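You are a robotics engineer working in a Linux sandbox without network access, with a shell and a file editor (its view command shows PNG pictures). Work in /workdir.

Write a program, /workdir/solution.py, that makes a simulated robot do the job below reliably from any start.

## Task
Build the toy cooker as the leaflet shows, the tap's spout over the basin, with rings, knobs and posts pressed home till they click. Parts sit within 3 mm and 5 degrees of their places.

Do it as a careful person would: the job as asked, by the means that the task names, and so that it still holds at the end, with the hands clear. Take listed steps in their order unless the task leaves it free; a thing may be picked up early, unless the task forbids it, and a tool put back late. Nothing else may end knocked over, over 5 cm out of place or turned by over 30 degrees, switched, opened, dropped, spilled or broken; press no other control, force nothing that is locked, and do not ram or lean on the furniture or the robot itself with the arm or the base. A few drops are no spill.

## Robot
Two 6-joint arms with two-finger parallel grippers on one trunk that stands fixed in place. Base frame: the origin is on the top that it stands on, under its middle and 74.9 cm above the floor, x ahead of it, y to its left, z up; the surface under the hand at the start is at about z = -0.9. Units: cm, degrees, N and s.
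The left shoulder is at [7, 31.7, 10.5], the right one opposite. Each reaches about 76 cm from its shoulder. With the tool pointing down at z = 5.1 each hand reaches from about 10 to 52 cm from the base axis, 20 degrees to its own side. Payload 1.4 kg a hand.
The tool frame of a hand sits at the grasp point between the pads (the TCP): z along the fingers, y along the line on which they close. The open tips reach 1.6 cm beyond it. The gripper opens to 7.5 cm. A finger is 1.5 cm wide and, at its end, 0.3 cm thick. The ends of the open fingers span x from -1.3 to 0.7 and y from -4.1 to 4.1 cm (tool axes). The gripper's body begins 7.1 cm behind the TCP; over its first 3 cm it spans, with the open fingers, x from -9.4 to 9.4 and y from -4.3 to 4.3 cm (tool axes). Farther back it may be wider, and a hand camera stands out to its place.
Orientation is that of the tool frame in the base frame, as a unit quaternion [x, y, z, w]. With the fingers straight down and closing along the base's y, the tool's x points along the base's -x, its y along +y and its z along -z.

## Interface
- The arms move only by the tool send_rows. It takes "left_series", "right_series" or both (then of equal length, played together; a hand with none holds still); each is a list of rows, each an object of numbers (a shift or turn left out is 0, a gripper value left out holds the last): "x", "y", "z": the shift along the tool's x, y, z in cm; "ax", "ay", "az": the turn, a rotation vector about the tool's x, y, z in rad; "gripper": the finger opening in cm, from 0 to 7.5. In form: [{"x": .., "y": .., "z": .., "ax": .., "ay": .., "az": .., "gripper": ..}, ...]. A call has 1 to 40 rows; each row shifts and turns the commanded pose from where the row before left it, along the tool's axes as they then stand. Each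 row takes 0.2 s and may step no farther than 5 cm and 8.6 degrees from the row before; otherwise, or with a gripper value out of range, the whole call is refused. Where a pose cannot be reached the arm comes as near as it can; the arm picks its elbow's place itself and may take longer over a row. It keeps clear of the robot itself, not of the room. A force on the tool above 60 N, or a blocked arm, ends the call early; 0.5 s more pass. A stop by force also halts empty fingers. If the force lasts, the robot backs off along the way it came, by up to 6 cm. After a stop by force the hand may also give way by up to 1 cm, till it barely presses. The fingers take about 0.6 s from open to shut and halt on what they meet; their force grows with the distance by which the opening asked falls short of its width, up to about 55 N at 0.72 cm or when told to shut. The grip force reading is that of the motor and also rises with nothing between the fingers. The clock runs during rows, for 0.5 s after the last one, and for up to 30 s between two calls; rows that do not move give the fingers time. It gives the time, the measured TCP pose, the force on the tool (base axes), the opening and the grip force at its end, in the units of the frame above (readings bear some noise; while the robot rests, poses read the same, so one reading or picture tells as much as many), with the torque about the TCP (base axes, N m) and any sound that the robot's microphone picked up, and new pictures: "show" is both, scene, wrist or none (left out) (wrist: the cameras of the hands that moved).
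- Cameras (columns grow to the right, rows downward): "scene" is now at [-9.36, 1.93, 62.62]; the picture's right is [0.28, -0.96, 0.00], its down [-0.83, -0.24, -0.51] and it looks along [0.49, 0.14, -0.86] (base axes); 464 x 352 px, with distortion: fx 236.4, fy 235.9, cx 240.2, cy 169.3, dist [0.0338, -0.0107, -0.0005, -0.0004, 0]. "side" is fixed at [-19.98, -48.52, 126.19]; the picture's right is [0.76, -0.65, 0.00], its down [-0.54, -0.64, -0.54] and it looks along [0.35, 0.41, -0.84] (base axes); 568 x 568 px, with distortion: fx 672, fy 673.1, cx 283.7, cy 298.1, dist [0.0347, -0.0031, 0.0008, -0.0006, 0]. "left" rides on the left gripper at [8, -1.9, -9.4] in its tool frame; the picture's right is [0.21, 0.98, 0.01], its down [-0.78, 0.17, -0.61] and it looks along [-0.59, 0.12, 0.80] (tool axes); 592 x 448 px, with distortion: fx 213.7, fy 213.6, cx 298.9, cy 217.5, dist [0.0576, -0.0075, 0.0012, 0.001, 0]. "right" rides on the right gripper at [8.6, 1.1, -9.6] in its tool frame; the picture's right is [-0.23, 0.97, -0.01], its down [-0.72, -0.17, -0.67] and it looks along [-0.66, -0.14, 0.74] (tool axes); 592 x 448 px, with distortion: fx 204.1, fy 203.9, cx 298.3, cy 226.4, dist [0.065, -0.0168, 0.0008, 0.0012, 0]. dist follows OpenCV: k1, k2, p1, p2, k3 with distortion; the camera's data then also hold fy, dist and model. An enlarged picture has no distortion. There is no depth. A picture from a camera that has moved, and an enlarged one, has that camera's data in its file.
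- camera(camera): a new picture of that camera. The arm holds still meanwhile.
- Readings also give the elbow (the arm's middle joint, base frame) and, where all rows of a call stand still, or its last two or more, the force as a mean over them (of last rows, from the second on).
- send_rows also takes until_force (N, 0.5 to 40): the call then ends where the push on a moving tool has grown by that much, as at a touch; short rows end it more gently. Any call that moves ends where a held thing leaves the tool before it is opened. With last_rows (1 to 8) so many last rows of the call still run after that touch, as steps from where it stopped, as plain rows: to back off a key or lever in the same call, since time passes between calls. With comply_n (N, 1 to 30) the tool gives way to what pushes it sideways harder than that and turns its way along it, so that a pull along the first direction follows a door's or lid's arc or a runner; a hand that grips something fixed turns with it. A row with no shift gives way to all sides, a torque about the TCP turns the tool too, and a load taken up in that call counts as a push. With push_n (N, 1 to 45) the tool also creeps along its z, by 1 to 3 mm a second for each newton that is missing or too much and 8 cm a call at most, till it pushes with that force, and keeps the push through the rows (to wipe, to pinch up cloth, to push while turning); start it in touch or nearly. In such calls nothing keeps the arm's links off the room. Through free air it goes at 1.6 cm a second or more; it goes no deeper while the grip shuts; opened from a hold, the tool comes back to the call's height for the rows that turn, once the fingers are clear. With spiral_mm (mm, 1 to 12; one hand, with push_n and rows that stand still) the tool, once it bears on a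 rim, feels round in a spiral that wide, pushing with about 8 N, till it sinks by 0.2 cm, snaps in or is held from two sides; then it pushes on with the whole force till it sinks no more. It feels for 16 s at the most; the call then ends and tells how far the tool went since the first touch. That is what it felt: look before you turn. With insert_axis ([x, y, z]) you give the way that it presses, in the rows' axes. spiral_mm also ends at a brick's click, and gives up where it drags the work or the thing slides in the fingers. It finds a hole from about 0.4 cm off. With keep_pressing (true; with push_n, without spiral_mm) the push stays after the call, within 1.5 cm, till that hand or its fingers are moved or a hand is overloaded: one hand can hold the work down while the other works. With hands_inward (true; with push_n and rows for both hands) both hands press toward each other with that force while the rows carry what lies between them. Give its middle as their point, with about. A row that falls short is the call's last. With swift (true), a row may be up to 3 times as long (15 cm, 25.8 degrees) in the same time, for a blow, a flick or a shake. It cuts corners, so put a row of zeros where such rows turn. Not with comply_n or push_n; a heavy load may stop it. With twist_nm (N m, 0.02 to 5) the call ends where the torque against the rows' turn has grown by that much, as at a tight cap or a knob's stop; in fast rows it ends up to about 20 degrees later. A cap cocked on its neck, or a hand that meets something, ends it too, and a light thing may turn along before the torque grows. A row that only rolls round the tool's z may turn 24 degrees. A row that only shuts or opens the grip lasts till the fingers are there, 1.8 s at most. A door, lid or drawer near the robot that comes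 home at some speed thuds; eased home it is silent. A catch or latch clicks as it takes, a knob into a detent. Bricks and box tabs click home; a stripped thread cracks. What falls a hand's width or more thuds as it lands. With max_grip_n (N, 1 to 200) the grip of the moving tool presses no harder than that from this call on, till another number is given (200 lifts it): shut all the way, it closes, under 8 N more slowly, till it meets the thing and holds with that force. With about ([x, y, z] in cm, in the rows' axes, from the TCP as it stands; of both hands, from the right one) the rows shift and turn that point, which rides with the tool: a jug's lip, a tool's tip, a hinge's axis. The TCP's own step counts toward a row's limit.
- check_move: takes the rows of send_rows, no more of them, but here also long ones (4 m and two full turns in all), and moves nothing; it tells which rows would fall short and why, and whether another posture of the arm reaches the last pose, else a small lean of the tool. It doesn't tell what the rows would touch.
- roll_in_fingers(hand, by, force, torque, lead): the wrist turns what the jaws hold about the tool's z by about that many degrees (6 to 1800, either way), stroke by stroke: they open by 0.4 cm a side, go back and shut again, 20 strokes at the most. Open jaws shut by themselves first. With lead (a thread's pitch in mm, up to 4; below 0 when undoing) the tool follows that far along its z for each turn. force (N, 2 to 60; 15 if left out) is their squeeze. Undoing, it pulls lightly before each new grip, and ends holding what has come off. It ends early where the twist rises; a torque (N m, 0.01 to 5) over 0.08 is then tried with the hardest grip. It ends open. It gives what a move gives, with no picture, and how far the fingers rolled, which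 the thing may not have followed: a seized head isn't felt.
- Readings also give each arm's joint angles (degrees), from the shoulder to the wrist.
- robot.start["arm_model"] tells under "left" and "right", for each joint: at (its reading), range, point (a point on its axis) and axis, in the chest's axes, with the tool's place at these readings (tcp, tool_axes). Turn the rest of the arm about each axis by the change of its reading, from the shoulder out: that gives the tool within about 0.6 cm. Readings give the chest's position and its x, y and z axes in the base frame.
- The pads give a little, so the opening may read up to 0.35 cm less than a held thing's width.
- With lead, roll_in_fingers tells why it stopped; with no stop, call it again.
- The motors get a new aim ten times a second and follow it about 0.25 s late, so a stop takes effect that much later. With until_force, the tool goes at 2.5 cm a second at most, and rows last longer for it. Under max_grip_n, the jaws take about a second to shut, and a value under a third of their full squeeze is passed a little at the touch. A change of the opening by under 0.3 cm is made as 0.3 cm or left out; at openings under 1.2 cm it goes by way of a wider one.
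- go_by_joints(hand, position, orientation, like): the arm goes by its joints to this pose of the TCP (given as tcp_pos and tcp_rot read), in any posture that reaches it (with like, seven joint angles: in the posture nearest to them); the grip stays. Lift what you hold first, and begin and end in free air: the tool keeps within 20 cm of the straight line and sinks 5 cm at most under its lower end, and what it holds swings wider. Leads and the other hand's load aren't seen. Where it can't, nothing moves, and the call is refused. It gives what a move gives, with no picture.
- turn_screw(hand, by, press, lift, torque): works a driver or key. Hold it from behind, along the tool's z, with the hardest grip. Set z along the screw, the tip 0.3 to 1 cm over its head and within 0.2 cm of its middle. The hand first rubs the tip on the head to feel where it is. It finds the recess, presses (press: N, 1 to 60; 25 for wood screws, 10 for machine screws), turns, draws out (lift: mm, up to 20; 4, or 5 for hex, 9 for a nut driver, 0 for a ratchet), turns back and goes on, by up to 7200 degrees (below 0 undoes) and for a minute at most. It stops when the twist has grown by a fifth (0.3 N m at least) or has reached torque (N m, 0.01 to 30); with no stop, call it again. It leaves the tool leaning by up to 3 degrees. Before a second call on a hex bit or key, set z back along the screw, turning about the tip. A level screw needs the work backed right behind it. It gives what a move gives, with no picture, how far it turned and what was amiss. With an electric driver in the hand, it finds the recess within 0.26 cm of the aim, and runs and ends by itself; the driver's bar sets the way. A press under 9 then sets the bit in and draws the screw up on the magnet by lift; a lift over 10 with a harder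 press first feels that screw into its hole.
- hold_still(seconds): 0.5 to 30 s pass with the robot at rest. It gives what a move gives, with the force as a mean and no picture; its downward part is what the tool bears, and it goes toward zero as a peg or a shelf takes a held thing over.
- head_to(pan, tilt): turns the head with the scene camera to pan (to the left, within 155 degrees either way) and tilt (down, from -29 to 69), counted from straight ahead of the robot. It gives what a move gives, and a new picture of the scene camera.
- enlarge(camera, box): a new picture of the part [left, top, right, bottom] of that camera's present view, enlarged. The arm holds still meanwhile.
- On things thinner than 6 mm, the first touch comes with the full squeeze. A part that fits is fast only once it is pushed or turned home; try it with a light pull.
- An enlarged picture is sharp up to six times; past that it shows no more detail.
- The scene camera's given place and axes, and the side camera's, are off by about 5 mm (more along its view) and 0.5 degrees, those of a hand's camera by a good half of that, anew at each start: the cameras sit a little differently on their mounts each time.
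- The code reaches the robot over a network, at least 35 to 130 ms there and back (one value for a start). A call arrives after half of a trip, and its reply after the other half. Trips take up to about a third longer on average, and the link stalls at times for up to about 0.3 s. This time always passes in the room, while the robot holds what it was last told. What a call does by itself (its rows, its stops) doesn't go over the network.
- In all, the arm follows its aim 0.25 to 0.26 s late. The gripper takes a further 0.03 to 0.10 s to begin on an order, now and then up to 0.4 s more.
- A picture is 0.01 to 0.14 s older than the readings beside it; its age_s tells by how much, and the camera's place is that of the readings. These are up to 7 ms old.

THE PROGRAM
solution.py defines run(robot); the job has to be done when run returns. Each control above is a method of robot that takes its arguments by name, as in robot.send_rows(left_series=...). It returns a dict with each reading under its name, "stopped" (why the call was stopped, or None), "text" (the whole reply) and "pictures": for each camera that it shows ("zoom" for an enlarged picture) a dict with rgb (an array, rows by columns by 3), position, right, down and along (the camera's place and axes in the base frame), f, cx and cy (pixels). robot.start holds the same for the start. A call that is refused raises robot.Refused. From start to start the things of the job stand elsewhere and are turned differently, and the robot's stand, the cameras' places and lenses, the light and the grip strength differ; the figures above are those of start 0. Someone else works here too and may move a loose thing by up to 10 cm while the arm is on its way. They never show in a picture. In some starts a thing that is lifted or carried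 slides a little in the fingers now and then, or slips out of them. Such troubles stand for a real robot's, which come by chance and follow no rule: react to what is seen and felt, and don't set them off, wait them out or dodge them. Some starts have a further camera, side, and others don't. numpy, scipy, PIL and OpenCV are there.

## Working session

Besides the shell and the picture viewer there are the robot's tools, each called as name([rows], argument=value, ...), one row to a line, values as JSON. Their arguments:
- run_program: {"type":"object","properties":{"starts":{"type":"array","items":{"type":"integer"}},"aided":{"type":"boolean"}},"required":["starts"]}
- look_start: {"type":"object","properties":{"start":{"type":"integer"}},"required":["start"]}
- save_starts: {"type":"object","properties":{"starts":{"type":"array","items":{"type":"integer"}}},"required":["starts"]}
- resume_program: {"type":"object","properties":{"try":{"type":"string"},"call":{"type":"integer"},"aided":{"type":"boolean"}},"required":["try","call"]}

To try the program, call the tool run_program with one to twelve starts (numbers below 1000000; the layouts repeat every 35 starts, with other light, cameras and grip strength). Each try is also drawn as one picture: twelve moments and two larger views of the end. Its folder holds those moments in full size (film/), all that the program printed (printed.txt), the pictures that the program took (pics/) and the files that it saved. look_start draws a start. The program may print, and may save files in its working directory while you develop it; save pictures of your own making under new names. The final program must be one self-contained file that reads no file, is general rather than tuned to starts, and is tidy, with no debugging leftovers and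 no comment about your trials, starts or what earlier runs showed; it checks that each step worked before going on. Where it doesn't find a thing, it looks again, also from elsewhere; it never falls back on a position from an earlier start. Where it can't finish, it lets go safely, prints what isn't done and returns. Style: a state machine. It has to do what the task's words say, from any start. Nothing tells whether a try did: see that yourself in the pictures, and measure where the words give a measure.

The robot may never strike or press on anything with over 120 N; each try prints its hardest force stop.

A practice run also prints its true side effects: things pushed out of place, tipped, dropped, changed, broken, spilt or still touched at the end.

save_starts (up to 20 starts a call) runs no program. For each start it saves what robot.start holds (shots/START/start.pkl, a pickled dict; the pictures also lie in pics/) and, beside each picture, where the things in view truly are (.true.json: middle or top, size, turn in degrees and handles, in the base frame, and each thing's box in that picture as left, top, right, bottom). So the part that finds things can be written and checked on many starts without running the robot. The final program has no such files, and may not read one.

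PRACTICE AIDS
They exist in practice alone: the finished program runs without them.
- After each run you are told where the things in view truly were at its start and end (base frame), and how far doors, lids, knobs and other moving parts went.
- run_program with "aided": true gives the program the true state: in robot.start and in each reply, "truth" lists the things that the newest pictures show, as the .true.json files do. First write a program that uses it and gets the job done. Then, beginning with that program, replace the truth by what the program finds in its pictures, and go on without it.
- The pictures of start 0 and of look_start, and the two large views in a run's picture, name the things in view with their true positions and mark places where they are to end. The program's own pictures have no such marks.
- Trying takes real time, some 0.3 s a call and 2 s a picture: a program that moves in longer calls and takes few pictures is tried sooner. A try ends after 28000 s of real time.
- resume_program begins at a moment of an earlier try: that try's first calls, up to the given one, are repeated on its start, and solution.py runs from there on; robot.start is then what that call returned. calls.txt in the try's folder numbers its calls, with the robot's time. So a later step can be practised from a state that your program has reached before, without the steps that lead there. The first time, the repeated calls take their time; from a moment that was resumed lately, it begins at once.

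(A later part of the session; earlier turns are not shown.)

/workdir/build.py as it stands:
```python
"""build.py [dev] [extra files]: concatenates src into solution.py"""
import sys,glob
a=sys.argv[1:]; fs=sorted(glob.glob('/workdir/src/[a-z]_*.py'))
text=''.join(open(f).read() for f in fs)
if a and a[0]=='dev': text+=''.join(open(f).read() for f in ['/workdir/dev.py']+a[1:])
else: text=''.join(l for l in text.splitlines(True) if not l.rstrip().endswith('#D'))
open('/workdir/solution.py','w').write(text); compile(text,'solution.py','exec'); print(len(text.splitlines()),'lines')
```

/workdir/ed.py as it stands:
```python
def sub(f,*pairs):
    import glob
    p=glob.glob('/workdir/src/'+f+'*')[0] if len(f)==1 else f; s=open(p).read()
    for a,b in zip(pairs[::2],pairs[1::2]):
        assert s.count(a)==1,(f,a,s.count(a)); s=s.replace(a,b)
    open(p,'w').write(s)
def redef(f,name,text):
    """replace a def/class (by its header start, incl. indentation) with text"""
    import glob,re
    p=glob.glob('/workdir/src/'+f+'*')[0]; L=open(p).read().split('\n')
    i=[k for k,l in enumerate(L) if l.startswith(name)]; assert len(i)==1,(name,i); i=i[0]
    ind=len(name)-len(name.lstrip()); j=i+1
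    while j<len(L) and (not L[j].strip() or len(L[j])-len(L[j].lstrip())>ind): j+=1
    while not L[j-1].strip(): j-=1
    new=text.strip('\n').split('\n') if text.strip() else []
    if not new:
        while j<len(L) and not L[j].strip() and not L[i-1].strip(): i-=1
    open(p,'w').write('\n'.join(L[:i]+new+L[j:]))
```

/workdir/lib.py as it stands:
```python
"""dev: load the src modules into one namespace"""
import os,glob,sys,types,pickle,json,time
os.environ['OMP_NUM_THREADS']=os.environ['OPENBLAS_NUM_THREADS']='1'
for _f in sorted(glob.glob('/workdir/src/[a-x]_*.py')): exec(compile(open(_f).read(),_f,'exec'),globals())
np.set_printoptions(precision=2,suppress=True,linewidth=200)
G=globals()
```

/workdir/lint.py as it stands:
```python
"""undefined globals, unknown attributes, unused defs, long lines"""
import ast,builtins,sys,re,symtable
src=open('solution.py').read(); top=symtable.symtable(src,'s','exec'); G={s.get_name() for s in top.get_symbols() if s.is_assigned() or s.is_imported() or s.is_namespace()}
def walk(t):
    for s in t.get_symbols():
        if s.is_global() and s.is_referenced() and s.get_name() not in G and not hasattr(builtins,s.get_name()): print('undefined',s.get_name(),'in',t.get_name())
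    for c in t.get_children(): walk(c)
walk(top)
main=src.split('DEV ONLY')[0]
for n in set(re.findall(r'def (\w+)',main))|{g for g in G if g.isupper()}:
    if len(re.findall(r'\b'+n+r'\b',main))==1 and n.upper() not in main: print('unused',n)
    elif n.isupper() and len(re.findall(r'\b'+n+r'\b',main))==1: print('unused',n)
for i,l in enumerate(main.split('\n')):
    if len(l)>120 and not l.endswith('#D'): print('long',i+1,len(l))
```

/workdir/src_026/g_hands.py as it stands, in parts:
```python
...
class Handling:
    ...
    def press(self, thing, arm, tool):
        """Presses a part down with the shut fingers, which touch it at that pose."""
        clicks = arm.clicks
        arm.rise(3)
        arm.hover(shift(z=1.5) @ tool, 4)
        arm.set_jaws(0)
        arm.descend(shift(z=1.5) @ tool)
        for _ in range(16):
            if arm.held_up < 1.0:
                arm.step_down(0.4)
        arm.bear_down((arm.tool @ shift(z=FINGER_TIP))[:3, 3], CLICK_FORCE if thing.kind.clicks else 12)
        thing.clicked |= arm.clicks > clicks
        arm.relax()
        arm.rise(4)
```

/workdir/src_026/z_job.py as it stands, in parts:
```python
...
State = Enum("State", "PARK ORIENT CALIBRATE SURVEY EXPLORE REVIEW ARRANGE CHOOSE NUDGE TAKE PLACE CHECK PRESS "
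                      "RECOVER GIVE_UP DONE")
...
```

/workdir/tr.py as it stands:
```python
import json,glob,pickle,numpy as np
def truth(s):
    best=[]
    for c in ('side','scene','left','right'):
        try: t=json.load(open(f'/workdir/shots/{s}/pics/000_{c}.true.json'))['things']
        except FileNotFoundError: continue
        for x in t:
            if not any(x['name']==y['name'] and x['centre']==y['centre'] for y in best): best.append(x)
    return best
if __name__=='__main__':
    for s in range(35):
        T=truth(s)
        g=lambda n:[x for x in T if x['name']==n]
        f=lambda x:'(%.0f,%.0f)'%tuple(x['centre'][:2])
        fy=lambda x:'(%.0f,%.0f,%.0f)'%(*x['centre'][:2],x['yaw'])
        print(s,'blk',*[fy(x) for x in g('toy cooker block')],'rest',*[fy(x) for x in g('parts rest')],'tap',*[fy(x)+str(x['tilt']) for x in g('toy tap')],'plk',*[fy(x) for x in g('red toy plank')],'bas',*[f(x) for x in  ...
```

```bash
cd /workdir && cat src/e_plan.py
```

```text
# ---------------------------------------------------------------- room and planning

class Thing:
    """One object of the toy; place is "table", "rest", "socket", "hand", "home", or None if it is not known."""

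    def __init__(self, kind, pose, place="table"):
        self.kind, self.pose, self.place = kind, pose, place
        self.clicked, self.origin = False, None         # origin is the spot from which it was last taken
        self.showing, self.takes = 0, 0                 # how well the head has seen it at home; how often it was taken
        self.shunned = Counter()                        # how often each arm and grasp has failed with it

    @property
    def corners(self):
        return carry(self.pose, self.kind.corners)

    @property
    def middle(self):
        return carry(self.pose, self.kind.middle[None])[0]


def set_down(group, pose):
    """Moves a group of things as one, so that the first has this pose."""
    change = pose @ inverse(group[0].pose)
    for thing in group:
        thing.pose = change @ thing.pose
    return group


def copy_at(group, pose):
    return set_down([Thing(thing.kind, thing.pose, thing.place) for thing in group], pose)


def box_distance(points, boxes):
    out = np.full(points.shape[:-1], np.inf)
    for middle, half in boxes:
        beyond = abs(points - middle) - half
        out = np.minimum(out, length(np.maximum(beyond, 0)) + np.minimum(beyond.max(-1), 0))
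    return out


class Room:
    """Everything that an arm must keep clear of."""
    CORNER, CELLS = np.array([-40.0, -100.0, 0.0]), (135, 200, 40)      # the 1 cm grid of the fixed things
    FAR = 12.0

    def __init__(self):
        self.table, self.arms, self.edges = -0.4, [], np.zeros((0, 3))
        self.things, self.missing = [], []              # the things whose places are known, and groups of the others
        self.set_clutter(np.zeros(self.CELLS[:2]))

    def other(self, arm):
        return self.arms[arm is self.arms[0]]

    def named(self, name):
        return [thing for thing in self.things if thing.kind.name == name]

    def at(self, *places):
        return [thing for thing in self.things if thing.place in places]

    @property
    def block(self):
        if not self.named("block"):
            raise Trouble("the block is not to be seen")
        return self.named("block")[0]

    def group(self, thing):
        """A thing on the table with the parts that stand in it."""
        return [thing] + self.at(*{"block": ("home", "socket"), "rest": ("rest",)}.get(thing.kind.name, ()))

    def lose(self, group):
        self.things = [thing for thing in self.things if thing not in group]
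        self.missing.append(group)

    @staticmethod
    def lift_for(thing):
        """How far a part has to go straight up to come free."""
        return {"table": 2.0, "rest": 2.2, "socket": thing.kind.entry + 1}[thing.place]

    def set_clutter(self, heights):
        """Takes the height of whatever else stands on each cell of the table."""
        self.heights = heights  #D
        free = np.arange(self.CELLS[2]) + 1 > heights[:, :, None]
        self.clutter = np.full(self.CELLS, self.FAR, np.float32)
        if not free.all():
            self.clutter[:] = np.minimum(ndimage.distance_transform_edt(free) - 0.5, self.FAR)

    def inset(self, points):
        """How far points lie inside the table's edges."""
        return np.min(-(points[..., :2] @ self.edges[:, :2].T + self.edges[:, 2]), -1, initial=99)

    def concealed(self, points, eyes):
        """Which points the robot's feet or one of the large things hide from the eyes."""
        out = hidden(points, eyes, [prism(np.array(middle), np.array(half)) for middle, half in ROBOT_BOXES[:6]])
        for thing in self.at("table", "rest", "home"):
            if thing.kind.large:
                view = inverse(thing.pose)
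                out |= hidden(carry(view, points), carry(view, eyes), thing.kind.solids[:1])
        return out

    def distance(self, points, skip=()):
        out = np.minimum(points[..., 2] - self.table, self.FAR)
        cells = np.moveaxis(points - self.CORNER - (0, 0, self.table), -1, 0)
        out = np.minimum(out, ndimage.map_coordinates(self.clutter, cells, order=1, mode="nearest"))
        for edge in self.edges[self.edges[:, 0] > 0.4]:                 # a wall may rise from any edge ahead
            out = np.minimum(out, -(points[..., :2] @ edge[:2] + edge[2]))
        for thing in self.things:
            if thing.place != "hand" and thing not in skip:
                near = length(points - thing.middle) < thing.kind.radius + self.FAR
                out[near] = np.minimum(out[near], box_distance(carry(inverse(thing.pose), points[near]),
                                                               thing.kind.boxes))
        return out

    def clearances(self, arm, q, opening, skip=(), loaded=False):
        """The room that an arm has in the postures q[n, 6] from things, the trunk, itself and the other arm."""
        centres, radii = arm.balls(q, opening, loaded)
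        things = self.distance(centres, skip) - radii
        things[:, :4] += 0.45                                           # the fingertips work close to things
        trunk = np.full(things.shape, self.FAR)
        trunk[:, :-9] = box_distance(centres[:, :-9], ROBOT_BOXES[:4])
        close = length(centres[..., :2] - (-8, 0)) < 24
        trunk[close] = np.minimum(trunk[close], box_distance(centres[close], ROBOT_BOXES[4:]))
        trunk = (trunk - radii).min(1)
        close = trunk < 6
        read = carry(tool_at(arm.given_base, q[close] - arm.offsets),
                     arm.open_hand(np.broadcast_to(opening, close.shape)[close]))
        guarded = np.minimum(box_distance(read, GUARDED_BOXES) - GUARD_ROOM, box_distance(read, ROBOT_BOXES[4:6]) - 0.7)
        trunk[close] = np.minimum(trunk[close], (guarded - arm.hand[:, 3]).min(1))
        own = length(centres[:, 8:-9:2, None] - centres[:, None, -4:]) - radii[8:-9:2, None] - radii[-4:] + 1
        wrist = centres[:, -11, :2] - arm.base[:2, 3]                   # must stay ahead of the first joint's axis
        ahead = wrist[:, 0] * np.cos(q[:, 0]) + wrist[:, 1] * np.sin(q[:, 0])
        other, apart = self.other(arm), np.full(things.shape, 2 * self.FAR)
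        there, sizes = other.balls(other.q[None], other.opening, True)
        close = ((centres > there.min(1) - self.FAR) & (centres < there.max(1) + self.FAR)).all(2)
        apart[close] = (cdist(centres[close], there[0]) - sizes).min(1)
        return np.array([things.min(1), trunk, own.min((1, 2)), 4 * (ahead - 6), (apart - radii).min(1) - 3])

    def clearance(self, arm, q, opening, skip=(), loaded=False):
        return self.clearances(arm, q, opening, skip, loaded).min(0)

    def path(self, arm, goal, margin=2.5):
        """Free lines of postures that lead from the arm's own to the goal, with the hand as low as may be."""
        ends = np.array([arm.aim, goal])
        room = self.clearances(arm, ends, arm.opening, loaded=True)[:, None] - 0.15
        tips = tool_at(arm.base, ends)[:, :3, 3]

        def free(q):
            away = length(tool_at(arm.base, q)[:, None, :3, 3] - tips)
            needed = np.minimum(margin, (room + 0.15 * away).min(2))
            return all((self.clearances(arm, q[i::3], arm.opening, loaded=True) >= needed[:, i::3]).all()
                       for i in range(3))

        def line(a, b):
            return np.linspace(a, b, int(abs(b - a).max() / (2 * DEG)) + 12)

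        straight, (low, high) = tool_at(arm.base, line(*ends)), arm.limits(0.5 * DEG)
        shares = np.linspace(0, 1, len(straight))
        for hump in (0, 2, 4, 7, 10, 14, 19):
            heights = tips[0, 2] + shares * (tips[1, 2] - tips[0, 2]) + hump * (1 - (2 * shares - 1) ** 8)
            q = np.clip(joints_for(arm.base, shift(z=(heights - straight[:, 2, 3]).clip(0)) @ straight),
                        np.minimum(low, ends.min(0)), np.maximum(high, ends.max(0)))
            if (abs(np.diff([ends[0], *q, goal], axis=0)) < 12 * DEG).all() and free(q):
                return [q]
        trees = [[[end]] for end in ends]                               # free ways that lead off from either end
        for attempt in range(800):
            tree, others, margin = trees[attempt % 2], trees[1 - attempt % 2], 0.999 * margin
            way = tree[RANDOM.integers(len(tree)) if attempt > 12 else 0]
            via = way[-1] + min(0.05 * attempt + 0.1, RANDOM.uniform(0, 0.7)) * (STOWED - way[-1]) * (0, 1, 1, 1, 0, 0)
            via += RANDOM.uniform(0, min(attempt / 30, 1.5)) * RANDOM.normal(0, (0.25, 0.2, 0.25, 0.3, 0.2, 0.4))
            way = way + [np.clip(via, low, high)]
            if free(line(*way[-2:])):
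                tree.append(way)
                for onward in sorted(others, key=lambda onward: length(onward[-1] - way[-1]))[:2]:
                    if free(line(way[-1], onward[-1])):
                        way = (way + onward[::-1])[::1 - 2 * (attempt % 2)]
                        for i in range(len(way) - 2, 0, -1):
                            if free(line(way[i - 1], way[i + 1])):
                                del way[i]
                        return [line(a, b) for a, b in zip(way, way[1:])]
        raise Trouble(f"no free way for the {arm.side} arm")


Spot = namedtuple("Spot", "pose place lift")
Move = namedtuple("Move", "arm grasp source target")
Table = namedtuple("Table", "spot costs poses")


def jaw_room(kind, grasp, taking):
    """The opening of the jaws before they take a part, or after they let it go."""
    return np.minimum(kind.widths[grasp] + (2.4 if taking else 1.0), WIDEST)


def seat(kind, block_pose, place):
    return Spot(block_pose @ shift(*np.array(place) * kind.scale), "home", kind.entry + 1.1)


def reach_costs(arm, q):
    """A cost for each posture that grows near the joints' ends and with a stretched arm; inf if it is out."""
    q, (low, high) = np.nan_to_num(q), arm.limits()
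    spare, elbow = np.minimum(q - low, high - q).min(-1) / DEG, q[..., 2] / DEG
    costs = 1.5 * ramp(spare, 12, 0) ** 2 + 7 * ramp(spare, 3.5, 1) + ramp(elbow, 65, 35) + 7 * ramp(elbow, 35, 28)
    return np.where((spare > 1) & (elbow > 28), costs + 0.3 * q[..., 4] ** 2 + 0.12 * q[..., 5] ** 2, np.inf)


def fingertips(swings, tilts):
    """Tool poses that have the fingertips at the origin."""
    return turn(Z, swings) @ turn(Y, -tilts) @ POINTING_DOWN @ shift(z=-FINGER_TIP)


def cheapest(choices):
    """Of pairs of a cost and a plan the best, or (inf, None)."""
    return min([(np.inf, None), *choices], key=lambda choice: choice[0])


def allot(parts, goals, way):
    """Shares like parts out among their goals; gives the part for the first goal and its way (the cost first)."""
    ways = {(part, i): way(part, goal) for part in parts for i, goal in enumerate(goals[:len(parts)])}
    order = min(itertools.permutations(parts),
                key=lambda order: sum(min(ways[part, i][0], 30 if i else 99) for i, part in enumerate(order)))
    return order[0], ways[order[0], 0]


class Planner:
    """Chooses arms and grasps, and places to put a part down between two grasps."""

    def __init__(self, room):
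        self.room = room

    def posture_costs(self, arm, tools, opening, skip=()):
        """A cost for each tool pose that grows near the joints' ends and near obstacles; inf if it is out."""
        q = joints_for(arm.base, tools)
        costs = reach_costs(arm, q)
        ok = np.isfinite(costs)
        if ok.any():
            room = self.room.clearance(arm, q[ok], np.broadcast_to(opening, ok.shape)[ok], skip)
            costs[ok] += np.where(room > 0.35, 1.2 * ramp(room, 1.8, 0.6) + 3 * ramp(room, 0.65, 0.35), np.inf)
        return costs

    def table(self, thing, spot, taking):
        """For each arm and grasp the cost of working at a spot, and the twin of the spot's pose that gives it."""
        kind, costs, poses = thing.kind, [], []
        twins, grasps = spot.pose @ kind.twins, np.arange(len(kind.grasps))
        tools = twins[:, None] @ kind.grasps
        low = shift(z=kind.drop * (spot.place == "home")) @ tools
        opening = np.broadcast_to(jaw_room(kind, grasps, taking), tools.shape[:2])
        for arm in self.room.arms:
            cost = np.where(arm.fits(kind) & (tools[..., 2, 2] < 0.1), 0.0, np.inf)
            for stage in (shift(z=spot.lift + 0.5) @ tools, low, low @ shift(z=-4), shift(z=spot.lift / 2) @ low):
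                left = np.isfinite(cost)
                cost[left] = np.maximum(cost[left], self.posture_costs(arm, stage[left], opening[left], [thing]))
            cost += RANDOM.uniform(0, min(sum(thing.shunned.values()), 3), (len(twins), 1))
            costs.append(cost.min(0))
            poses.append(twins[cost.argmin(0)])
        return Table(spot, np.array(costs), np.array(poses))

    def best_move(self, thing, source, target):
        costs = source.costs + target.costs[:, thing.kind.settles] + thing.kind.costs
        for (arm, grasp), count in thing.shunned.items():
            costs[self.room.arms.index(arm), grasp] += 1.5 * count
        arm, grasp = np.unravel_index(costs.argmin(), costs.shape)
        return costs[arm, grasp], Move(self.room.arms[arm], grasp, source.poses[arm, grasp],
                                       target.spot._replace(pose=target.poses[arm, grasp]))

    def has_room(self, thing, poses, margin, keep_off=()):
        """Whether a part that lay on the table at each of these poses would have that margin all round."""
        points = carry(poses, thing.kind.balls[:, :3])[:, :, None] + margin * halo(UP, 8)
        points[..., 2] = self.room.table + 1.5
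        space = np.minimum(self.room.distance(points, [thing]), box_distance(points, ROBOT_BOXES))
        for other in keep_off:
            space = np.minimum(space, box_distance(carry(inverse(other.pose), points), other.kind.boxes) - 2)
        return (np.minimum(space, self.room.inset(points) - 3) > 1.45).all((1, 2))

    def table_spots(self, thing, count, keep_off=()):
        """Ways to put a part down on that many free places of the table that lie well within reach."""
        room, kind, stands = self.room, thing.kind, [np.zeros((0, 4, 4))]
        for lie in kind.lies:
            if kind.round or lie[2, :3] @ thing.pose[2, :3] > 0.9 or (kind.name, thing.place) == ("tap", "hand"):
                yaws = [0] if kind.round and abs(lie[2, 2]) > 0.9 else range(0, 180 if kind.large else 360, 30)
                stands.append(turn(Z, np.radians(yaws)) @ lie)
        points, spots = grid(np.arange(11, 56, 3), np.arange(-57, 66, 3), [room.table]), []
        reach = np.array([length(points[:, :2] - base[:2]) for base in ARM_BASES.values()])
        costs = (abs(reach - 32).max(0) / 12 + ramp(reach.min(0), 26, 16) * 4 + length(points - thing.middle) / 25
                 - room.distance(points + (0, 0, 7), [thing]))
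        for i in np.argsort(costs):
            if count and np.isfinite(costs[i]):
                poses = shift(*points[i]) @ np.concatenate(stands)
                poses = poses[self.has_room(thing, poses, 2.0, keep_off)]
                if len(poses):
                    costs[length(points - points[i]) < 11], count = np.inf, count - 1
                    spots += [Spot(pose, "table", 2.0) for pose in poses]
        return spots

    def taking(self, thing):
        if thing.place == "hand":
            costs = np.full((2, len(thing.kind.grasps)), np.inf)
            for arm, row in zip(self.room.arms, costs):
                if arm.load is thing:
                    row[arm.grasp] = 0
            return Table(None, costs, np.tile(thing.pose, costs.shape + (1, 1)))
        return self.table(thing, Spot(thing.pose, thing.place, self.room.lift_for(thing)), True)

    def turned_seats(self, thing):
        """Halts of the tap in its hole with the spout turned the wrong way."""
        goal = seat(thing.kind, self.room.block.pose, TAP_STEP[1])
        return [self.table(thing, Spot(pose, "socket", goal.lift), False)
                for pose in goal.pose @ turn(Z, np.array([90, 180, 270]) * DEG)
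                if thing.kind.name == "tap" and max(gap(pose, thing.pose)) > 0.7]

    def onward(self, thing, goal):
        """The goal and the halts on the block, each with the cost from there on."""
        ways = [(0, self.table(thing, goal, False))]
        for halt in 2 * self.turned_seats(thing):
            ways.append((3 + self.best_way(thing, halt, ways)[0], halt))
        return ways

    def relays(self, thing, ways):
        """Halts on the table, each with the cost from there on by one of these ways."""
        halts = [self.table(thing, spot, True) for spot in self.table_spots(thing, 6)]
        return [(3 + self.best_way(thing, halt, ways)[0], halt) for halt in halts]

    def best_way(self, thing, source, ways):
        moves = [(more, *self.best_move(thing, source, target)) for more, target in ways]
        return cheapest((more + cost, move) for more, cost, move in moves)

    def route(self, thing, goal):
        """The cost (inf without a way) and the first move that bring a part to its goal, if need be by the table."""
        start, ways = self.taking(thing), self.onward(thing, goal)
        if self.best_way(thing, start, ways)[0] > 7 and thing.place == "table" and np.isfinite(start.costs).any():
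            ways += self.relays(thing, ways)
        return self.best_way(thing, start, ways)

    def way_aside(self, thing, keep_off):
        """The cost and the move that put a part down clear of other things."""
        ways = [(3, self.table(thing, spot, True)) for spot in self.table_spots(thing, 5, keep_off)]
        ways += [(0, halt) for halt in self.turned_seats(thing) if thing.place == "socket"]
        return self.best_way(thing, self.taking(thing), ways)

    def nudging(self, thing):
        """The arm, and the poses from and to which its fingers push a part to where it can be taken; or None."""
        room, found, balls = self.room, [], thing.kind.balls
        swings, tilts = grid(np.arange(0, 360, 15), (0, 15, 30, 42, -15, -30)).T * DEG
        hands = shift(z=0.3 + 0.7 * abs(np.sin(tilts))) @ fingertips(swings, tilts)
        for way in spin(turn(Z, np.arange(0, 360, 20) * DEG), np.array([[1.0, 0, 0]]))[:, 0]:
            poses = shift(*np.outer(way, (2, 4, 6, 8))) @ thing.pose
            there, behind = carry(poses, balls[:, :3]) + (0, 0, 1), ((thing.corners - thing.middle) @ way).min() - 1.5
            if (room.distance(there, [thing]) < balls[:, 3]).any() or room.inset(there).min() < 4:
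                continue
            first, last = (shift(*thing.middle[:2] + s * way[:2], room.table) @ hands for s in (behind, behind + 10))
            freed = self.table(thing, Spot(poses[-2], "table", 2.0), True).costs
            for arm in room.arms:
                costs = np.max([self.posture_costs(arm, tools, NUDGE_OPENING, skip) for tools, skip in (
                    (shift(z=4) @ first, []), (first, []), ((first + last) / 2, [thing]), (last, [thing]))], 0)
                costs += 2 * abs(hands[:, :3, 0] @ (way[1], -way[0], 0)) + 40 / (np.isfinite(freed).sum() + 1e-9)
                found.append((costs.min(), (arm, first[costs.argmin()], last[costs.argmin()])))
        return cheapest(push for push in found if push[0] < 99)[1]

    def pressing(self, thing, arm_at_hand):
        """The arm and the pose in which shut fingers best touch a part's top, a wide one at its high side; or None."""
        x, _, z = thing.kind.corners.max(0)
        slope = thing.pose[2, :2] * (1, thing.kind.round)
        out = 0.87 * x * (x > 2 and (length(slope) * x > 0.12 or thing.kind.name == "basin"))
        asides = (0, 30, -30, 55, -55) if out and thing.kind.round else (0,)
        swings, tilts, asides = grid(np.arange(0, 360, 15), np.arange(0, 51, 10), asides).T * DEG
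        tops = thing.pose @ turn(Z, np.arctan2(slope[1], slope[0]) + asides) @ shift(out, 0, z)
        tools = shift(*tops[:, :3, 3].T) @ fingertips(swings, tilts) @ shift(-0.6 * (tilts > 0))
        found = []
        for arm in self.room.arms:
            costs = np.maximum(*[self.posture_costs(arm, shift(z=z) @ tools, 0.0, [thing]) for z in (2, -0.5)])
            costs += 2 * tilts + 2 * abs(asides) + 3 * (arm is not arm_at_hand)
            found.append((costs.min(), (arm, tools[costs.argmin()])))
        return cheapest(found)[1]

    def lookouts(self, arm, points, reach, count):
        """Postures well clear of everything, the places of the hand's camera in them, and which points it sees."""
        q = RANDOM.uniform(*arm.limits(6 * DEG), (count, 6))
        toward = points[RANDOM.integers(len(points), size=count)] - ARM_BASES[arm.side]
        q[:, 0] = np.arctan2(toward[:, 1], toward[:, 0]) + RANDOM.uniform(-0.9, 0.9, count)
        q[:, 1:3] = RANDOM.uniform((-25 * DEG, 45 * DEG), (65 * DEG, 150 * DEG), (count, 2))
        q[:, 4] *= 0.6
        tools = tool_at(arm.base, q)
        lowest = 22 if any(len(group) > 1 for group in self.room.missing) else 9        # posts may stand anywhere
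        q = q[(tools[:, 2, 2] < -0.35) & (tools[:, 2, 3] > lowest) & (abs(q[:, 0]) < 110 * DEG)]
        eyes = tool_at(arm.base, q) @ arm.mount
        there, away = carry(inverse(eyes), points), eyes[:, None, :3, 3] - points
        seen = (arm.lens.holds(arm.lens.project(there), 15) & (there[..., 1] < 0.15 * there[..., 2])
                & (length(away) < reach) & (away[..., 2] > 0.38 * length(away)))
        keep = np.argsort(-seen.sum(1))[:1500]
        keep = keep[self.room.clearance(arm, q[keep], WIDEST) > 6]
        q, eyes, seen = q[keep], eyes[keep, :3, 3], seen[keep]
        rows, columns = seen.nonzero()
        seen[rows, columns] = ~self.room.concealed(points[columns], eyes[rows])
        return q, eyes, seen

    # -- where the block should stand

    def open_step(self, steps):
        """The loose parts and the free seats of the kind that the first of these steps is about."""
        loose = [thing for thing in self.room.named(steps[0][0]) if thing.place != "home"]
        return loose, [seat(loose[0].kind, self.room.block.pose, place) for name, place in steps
                       if loose and name == steps[0][0]]

    def rough_route(self, thing, goal):
        """Quick guesses at the cost of a route, from where the part is and from a handy place on the table."""
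        start, ways = self.taking(thing), self.onward(thing, goal)
        from_above = np.where((thing.pose @ thing.kind.grasps)[:, 2, 2] < -0.6, thing.kind.costs, np.inf)
        handy = 3 + (ways[0][1].costs + from_above).min()
        if thing.kind.name == "tap":
            handy = cheapest(self.relays(thing, ways))[0]
        relayed = np.inf if thing.place == "rest" else handy + min(start.costs.min(), 6)
        return min(self.best_way(thing, start, ways)[0], relayed), handy

    def building_cost(self, block, pose, steps, aside=()):
        """How hard the remaining steps would be with the block at this pose; 30 counts for one out of reach."""
        before = [(thing, thing.pose, thing.place) for thing in self.room.things]
        total, block.pose = 0, pose
        for i, (name, _) in enumerate(steps):
            loose, goals = self.open_step(steps[i:])
            if loose:
                thing, costs = allot(loose, goals, self.rough_route)
                total += min(costs[thing in aside] * (2 if name in ("post", "board", "plank") else 1), 30)
                thing.pose, thing.place = goals[0].pose, "home"
        for thing, old_pose, old_place in before:
            thing.pose, thing.place = old_pose, old_place
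        return total

    def rough_costs(self, poses, steps):
        """A quick guess of building_cost for many poses, from the reach for the high parts alone."""
        total = np.zeros(len(poses))
        for name, place in steps:
            for thing in [t for t in self.room.things if t.kind.name == name and t.place == "rest"][:1]:
                kind, start, best = thing.kind, self.taking(thing), np.full(len(poses), 15.0)
                goal = seat(kind, np.eye(4), place)
                for arm, costs in zip(self.room.arms, start.costs + kind.costs):
                    easy = np.argsort(costs)[:min(40, np.isfinite(costs).sum())]
                    tools = (shift(z=goal.lift + 0.5) @ goal.pose @ kind.twins)[:, None] @ kind.grasps[easy]
                    cost = costs[easy] + reach_costs(arm, joints_for(arm.base, poses[:, None, None] @ tools))
                    best = np.minimum(best, cost.min((1, 2), initial=np.inf))
                total += 2 * best
        return total

    def drag(self, block, pose):
        """The cost, arm and grasp to slide the block to a pose, and the loose parts that lie in its way."""
        room, kind = self.room, block.kind
        way = blend(block.pose, pose, np.linspace(0, 1, 7))
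        light = [t for t in room.things if t.place == "table" and t.kind.entry]
        rim = carry(way, kind.points[kind.points[:, 2] == 0][:120:2] - (0, 0, 3))
        space = np.minimum(room.distance(rim, light + [block]), box_distance(rim, ROBOT_BOXES)).min(1)
        if (space < np.minimum(2.3, space[0] - 0.2 + 0.5 * np.arange(7))).any() or room.inset(rim).min() < 2:
            return np.inf, None, None, []
        aside = []
        for thing in light:
            space = box_distance(carry(inverse(way) @ thing.pose, thing.kind.balls[:, :3]), kind.boxes[:1]).min(1)
            if (space < np.minimum(3.5, space[0] - 0.2 + 0.5 * np.arange(7))).any():
                aside.append(thing)
        if not all(np.isfinite(self.taking(thing).costs).any() for thing in aside):
            return np.inf, None, None, []
        tools = np.concatenate([way[::2], shift(z=4) @ way[::6]])[:, None] @ kind.grasps
        costs = np.array([self.posture_costs(arm, tools, WIDEST, [block] + aside).max(0) + kind.costs
                          for arm in room.arms])
        arm, grasp = np.unravel_index(costs.argmin(), costs.shape)
        return costs.min() + 3 * len(aside), room.arms[arm], grasp, aside

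    def better_stand(self, block, steps):
        """A pose to which it pays to slide the block, or None if it stands well enough."""
        now = self.building_cost(block, block.pose, steps)
        moves = grid(np.arange(-16, 13, 4), np.arange(-16, 17, 4), np.arange(-75, 76, 15))
        poses = shift(moves[:, 0], moves[:, 1]) @ block.pose @ turn(Z, moves[:, 2] * DEG)
        effort = 6 + 0.25 * length(moves[:, :2]) + 0.05 * abs(moves[:, 2])
        best, tried = (now, None), 0
        if now > 42:
            order = effort + self.rough_costs(poses, steps)
            for i in np.argsort(order):
                if tried < (5 if best[0] < 60 else 16) and np.isfinite(order[i]):
                    cost, _, _, aside = self.drag(block, poses[i])
                    if np.isfinite(cost):
                        tried += 1
                        order[length((moves - moves[i]) / (4, 4, 15)) < 1.8] = np.inf
                        cost += effort[i] + self.building_cost(block, poses[i], steps, aside)
                        if cost < best[0]:
                            best = cost, poses[i]
        return best[1]
```

```bash
cd /workdir && (OMP_NUM_THREADS=1 timeout 560 python3 tplan.py 10 14 12 24 25 27 28 29 > tmp/tp1.txt 2>&1 & OMP_NUM_THREADS=1 timeout 560 python3 tplan.py 31 32 33 34 18 21 22 0 > tmp/tp2.txt 2>&1; wait); cat tmp/tp1.txt tmp/tp2.txt; grep -n "STOP" -B1 -A3 dev.py | head -40
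```

```text
10  52                          R2/24 L12/58 R3/24 L3/24 R2/7  R4/32 R7/35 L1/19 L2/30 L2/34 Rt7/0 32/41s
14  47                          R3/32 Lt15/99 R2/7  L2/0  R2/10 R2/15 L3/15 L1/19 L1/19 L6/34 R4/45 33/37s
12  34                          R1/7  Lt14/93 R2/0  R2/0  R2/0  R2/0  R2/7  L2/30 L1/10 L2/34 R2/24 10/16s
24  58>40 r(-12,  0, 45)        R1/0  Rt9/78 R2/7  R3/15 R2/0  R4/32 R2/0  L1/10 R3/30 L1/34 Rt7/0 42/48s
25  32                          R1/15 Rt9/78 R2/0  R2/0  R2/0  R2/0  R2/0  L1/19 L2/30 L2/27 R2/24 10/15s
27  34                          L2/24 L6/58 L2/0  R4/32 L2/7  L2/0  L2/0  L1/19 L1/19 L1/27 L3/38 11/14s
28  52>39 r( -8, -4,-30)        R2/15 Ls12/54 R2/0  R2/0  R2/0  R2/0  R2/0  L1/19 L2/30 L3/34 Rt9/24 36/41s
29  70>43 r( -8, -8, 30)bari    R1/0  R8/57 R3/15 R2/0  R2/7  R2/0  R2/0  L1/19 L2/40 L1/34 Rt7/0 62/69s
31  36                          R1/15 Ls11/54 L2/0  R3/24 R2/0  R3/24 R3/10 L1/19 L2/19 L1/27 R2/24 9/13s
32  41                          R1/0  Rt16/113 R2/0  R2/0  R2/7  R2/0  R2/0  R2/30 L3/19 R2/48 R2/24 9/14s
33  67>39 r( -4, -4, 45)ba      R1/0  Lt10/123 L2/7  R2/7  L2/7  R2/0  L2/10 L1/10 L2/30 L1/34 Rt7/0 35/41s
34  41                          R3/24 Lt16/65 L3/24 L2/0  L2/10 L2/0  L2/0  L1/19 L3/48 L1/34 L2/24 11/16s
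18  89>38 l(  8,-12, 60)plre    L1/7  Lt13/108 L2/0  L2/0  L2/0  L3/24 L2/0  L1/19 L1/30 L1/34 L7/24 33/37s
21  37                          R2/10 Ls7/48 R2/0  L2/0  L2/7  R2/15 R2/7  L1/19 L1/19 L2/27 R5/45 10/13s
22  42                          R2/15 Lt14/78 L2/7  R3/0  R2/7  R3/19 R2/0  L1/19 L2/30 L2/34 R3/38 10/14s
 0  78>44 l( -4, -4, 30)re      L2/24 Lt13/93 L2/7  L2/0  L2/7  L2/0  L7/46 L1/19 L1/19 L1/27 L7/38 35/38s
21-            s._add(n,k,r)
22:            if r.get('stopped'): note('STOPPED',r['stopped'])
23-            if r.get('heard'): note('HEARD',r['heard'])
24-            return r
25-        return f
--
62-        c=job.room.clutter; job.room.clutter=None; _P(f).dump(job); job.room.clutter=c
63:    if globals().get('STOP') and STOP(job): raise SystemExit
64-def restore(f,robot):
65-    cache={}
66-    class U(pickle.Unpickler):
```

```bash
cd /workdir && ls runs/022_start57/st | sed -n 18,30p; ./py <<'E'
from ed import *
sub('g','CLICK_FORCE if thing.kind.clicks else 12)','CLICK_FORCE if thing.kind.clicks else 20)')
E
cat > r.py <<'E'
RESUME='/workdir/runs/022_start57/st/0347_PRESS.pkl'
def PATCH(job):
    for t in job.room.things:
        if not hasattr(t,'takes'): t.takes=0
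        if t.kind.name=='tap': t.kind.squeeze=35
def STOP(job): return job.state.name=='TAKE' and job.thing.kind.name=='ring'
E
python3 build.py dev r.py; sed -n 64,100p dev.py
```

```text
0165_REVIEW.pkl
0166_ARRANGE.pkl
0166_CHOOSE.pkl
0166_TAKE.pkl
0181_PLACE.pkl
0330_CHECK.pkl
0334_SURVEY.pkl
0341_REVIEW.pkl
0343_CHECK.pkl
0347_PRESS.pkl
0362_CHECK.pkl
0366_PRESS.pkl
0382_CHECK.pkl
2665 lines
def restore(f,robot):
    cache={}
    class U(pickle.Unpickler):
        def persistent_load(s,p):
            if p[0]=='cls': return globals()[p[1]]
            if p[0]=='robot': return robot
            if p[0]=='state': return State[p[1]]
            if p[0]=='kind':
                if p[1]=='leaflet': return make_leaflet(p[2])
                if p[2] not in cache: cache[p[2]]=make_kinds(p[2])
                return cache[p[2]][p[1]]
    job=U(open(f,'rb')).load(); job.room.set_clutter(job.room.heights); return job
_BASE=[0]
def run(robot):
    robot=Recorder(robot)
    try:
        if globals().get('RESUME'):
            _BASE[0]=int(os.path.basename(RESUME)[:4]); job=restore(RESUME,robot)
            if globals().get('PATCH'): PATCH(job)
        else: job=Job(robot)
        globals()['JOB']=job; job.run()
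    except SystemExit: pass
    except Exception: note(traceback.format_exc()); print('CRASH')
```

resume_program(try="022_start57", call=347, aided=true)

```text
start 57: the program ran to its end; ended at 597 s after 25 calls; force stops 0; side effects: none; picture: runs/027_start57/film.png
truly, at the start (base frame, cm): toy cooker block middle [23.5, 4.6, 3.0], turned -78.0 degrees; toy sink basin middle [54.7, -22.4, 0.4], turned -128.0 degrees; toy tap middle [41.6, 16.9, -0.1], turned -157.0 degrees; tiled back board middle [43.5, 37.7, 5.0], turned 92.0 degrees; red toy plank middle [45.6, -17.2, -0.1], turned -79.0 degrees; toy hob ring middle [16.1, -26.3, -0.2], turned -11.0 degrees; toy hob ring middle [41.9, 5.7, -0.2], turned -89.0 degrees; red toy knob middle [38.7, -30.7, 0.1], turned 68.0 degrees; red toy knob middle [3.1, -8.8, 0.1], turned -13.0 degrees; blue toy knob middle [27.5, -29.7, 0.1], turned 68.0 degrees; grooved post middle [38.4, 46.2, 7.0], turned 92.0 degrees; grooved post middle [39.2, 28.7, 7.0], turned 92.0 degrees; parts rest middle [41.0, 37.6, 0.2], turned -88.0 degrees; leaflet middle [62.0, 7.1, 12.3], turned -81.0 degrees; pencil case middle [63.7, -50.0, 2.1], turned -144.0 degrees; ball of twine middle [57.7, 63.4, 2.5], turned -16.0 degrees
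truly, at the end (base frame, cm): toy cooker block middle [23.5, 4.5, 3.0], turned -78.0 degrees; toy sink basin middle [24.4, -2.7, 5.2], turned -94.0 degrees; toy tap middle [27.6, -1.9, 7.4], turned -79.0 degrees; tiled back board middle [43.5, 37.7, 5.0], turned 92.0 degrees; red toy plank middle [45.6, -17.2, -0.1], turned -79.0 degrees; toy hob ring middle [16.1, -26.3, -0.2], turned -11.0 degrees; toy hob ring middle [41.9, 5.7, -0.2], turned -89.0 degrees; red toy knob middle [38.7, -30.7, 0.1], turned 68.0 degrees; red toy knob middle [3.1, -8.8, 0.1], turned -13.0 degrees; blue toy knob middle [27.5, -29.7, 0.1], turned 68.0 degrees; grooved post middle [38.4, 46.2, 7.0], turned 92.0 degrees; grooved post middle [39.2, 28.7, 7.0], turned 92.0 degrees
```

```bash
cd /workdir; ./nt 027_start57 | cut -c1-170 | head -70
```

```text
[367 1] SEATED basin 0.06 -0.02 0.5 False
[372 2] review basin 0.67 0.00
[372 2] review tap 0.45 0.45
[372 2] CHOSE ring 2.2 left 1 home tilt 8
```

```bash
cd /workdir && cat > r.py <<'E'
RESUME='/workdir/runs/022_start57/st/0347_PRESS.pkl'
def PATCH(job):
    for t in job.room.things:
        if not hasattr(t,'takes'): t.takes=0
    job.presses=2; job.state=State.CHECK
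def STOP(job): return job.state.name=='TAKE' and job.thing.kind.name=='ring' or job.troubles>3
E
python3 build.py dev r.py
```

```text
2665 lines
```

resume_program(try="022_start57", call=347, aided=true)

```text
start 57: the program ran to its end; ended at 795 s after 182 calls; force stops 0; side effects: none; picture: runs/028_start57/film.png
truly, at the start (base frame, cm): toy cooker block middle [23.5, 4.6, 3.0], turned -78.0 degrees; toy sink basin middle [54.7, -22.4, 0.4], turned -128.0 degrees; toy tap middle [41.6, 16.9, -0.1], turned -157.0 degrees; tiled back board middle [43.5, 37.7, 5.0], turned 92.0 degrees; red toy plank middle [45.6, -17.2, -0.1], turned -79.0 degrees; toy hob ring middle [16.1, -26.3, -0.2], turned -11.0 degrees; toy hob ring middle [41.9, 5.7, -0.2], turned -89.0 degrees; red toy knob middle [38.7, -30.7, 0.1], turned 68.0 degrees; red toy knob middle [3.1, -8.8, 0.1], turned -13.0 degrees; blue toy knob middle [27.5, -29.7, 0.1], turned 68.0 degrees; grooved post middle [38.4, 46.2, 7.0], turned 92.0 degrees; grooved post middle [39.2, 28.7, 7.0], turned 92.0 degrees; parts rest middle [41.0, 37.6, 0.2], turned -88.0 degrees; leaflet middle [62.0, 7.1, 12.3], turned -81.0 degrees; pencil case middle [63.7, -50.0, 2.1], turned -144.0 degrees; ball of twine middle [57.7, 63.4, 2.5], turned -16.0 degrees
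truly, at the end (base frame, cm): toy cooker block middle [23.5, 4.5, 3.0], turned -78.0 degrees; toy sink basin middle [24.4, -2.7, 5.2], turned -77.0 degrees; toy tap middle [27.6, -2.0, 7.4], turned -79.0 degrees; tiled back board middle [43.5, 37.7, 5.0], turned 92.0 degrees; red toy plank middle [45.6, -17.2, -0.1], turned -79.0 degrees; toy hob ring middle [16.1, -26.3, -0.2], turned -11.0 degrees; toy hob ring middle [41.9, 5.7, -0.2], turned -89.0 degrees; red toy knob middle [38.7, -30.7, 0.1], turned 68.0 degrees; red toy knob middle [3.1, -8.8, 0.1], turned -13.0 degrees; blue toy knob middle [27.5, -29.7, 0.1], turned 68.0 degrees; grooved post middle [38.4, 46.2, 7.0], turned 92.0 degrees; grooved post middle [39.2, 28.7, 7.0], turned 92.0 degrees
check: the basin does not sit right
```

```bash
cd /workdir; ./nt 028_start57 | cut -c1-170 | head -70
```

```text
[350 1] SEATED basin 0.30 1.00 19.5 False
[350 1] TROUBLE the basin does not sit right
[360 2] CHOSE basin 0.3 right 183 socket tilt 12
[413 6] CHOSE basin 2.8 left 2 home tilt 16
[466 9] SEATED basin 0.03 -0.02 0.4 False
[470 9] CHOSE tap 0.4 right 183 home tilt 12
[521 14] SEATED tap 0.02 -0.08 1.3 False
[529 14] review tap 0.49 0.00
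[529 14] review basin 0.67 0.00
[529 15] CHOSE ring 2.2 left 1 home tilt 8
```

```bash
cd /workdir && python3 lint.py; python3 build.py dev; rm -rf src_026; cp -r src src_029
df -h /workdir | tail -1
```

```text
2659 lines
/dev/vda        252G  6.3G   75G   8% /
```

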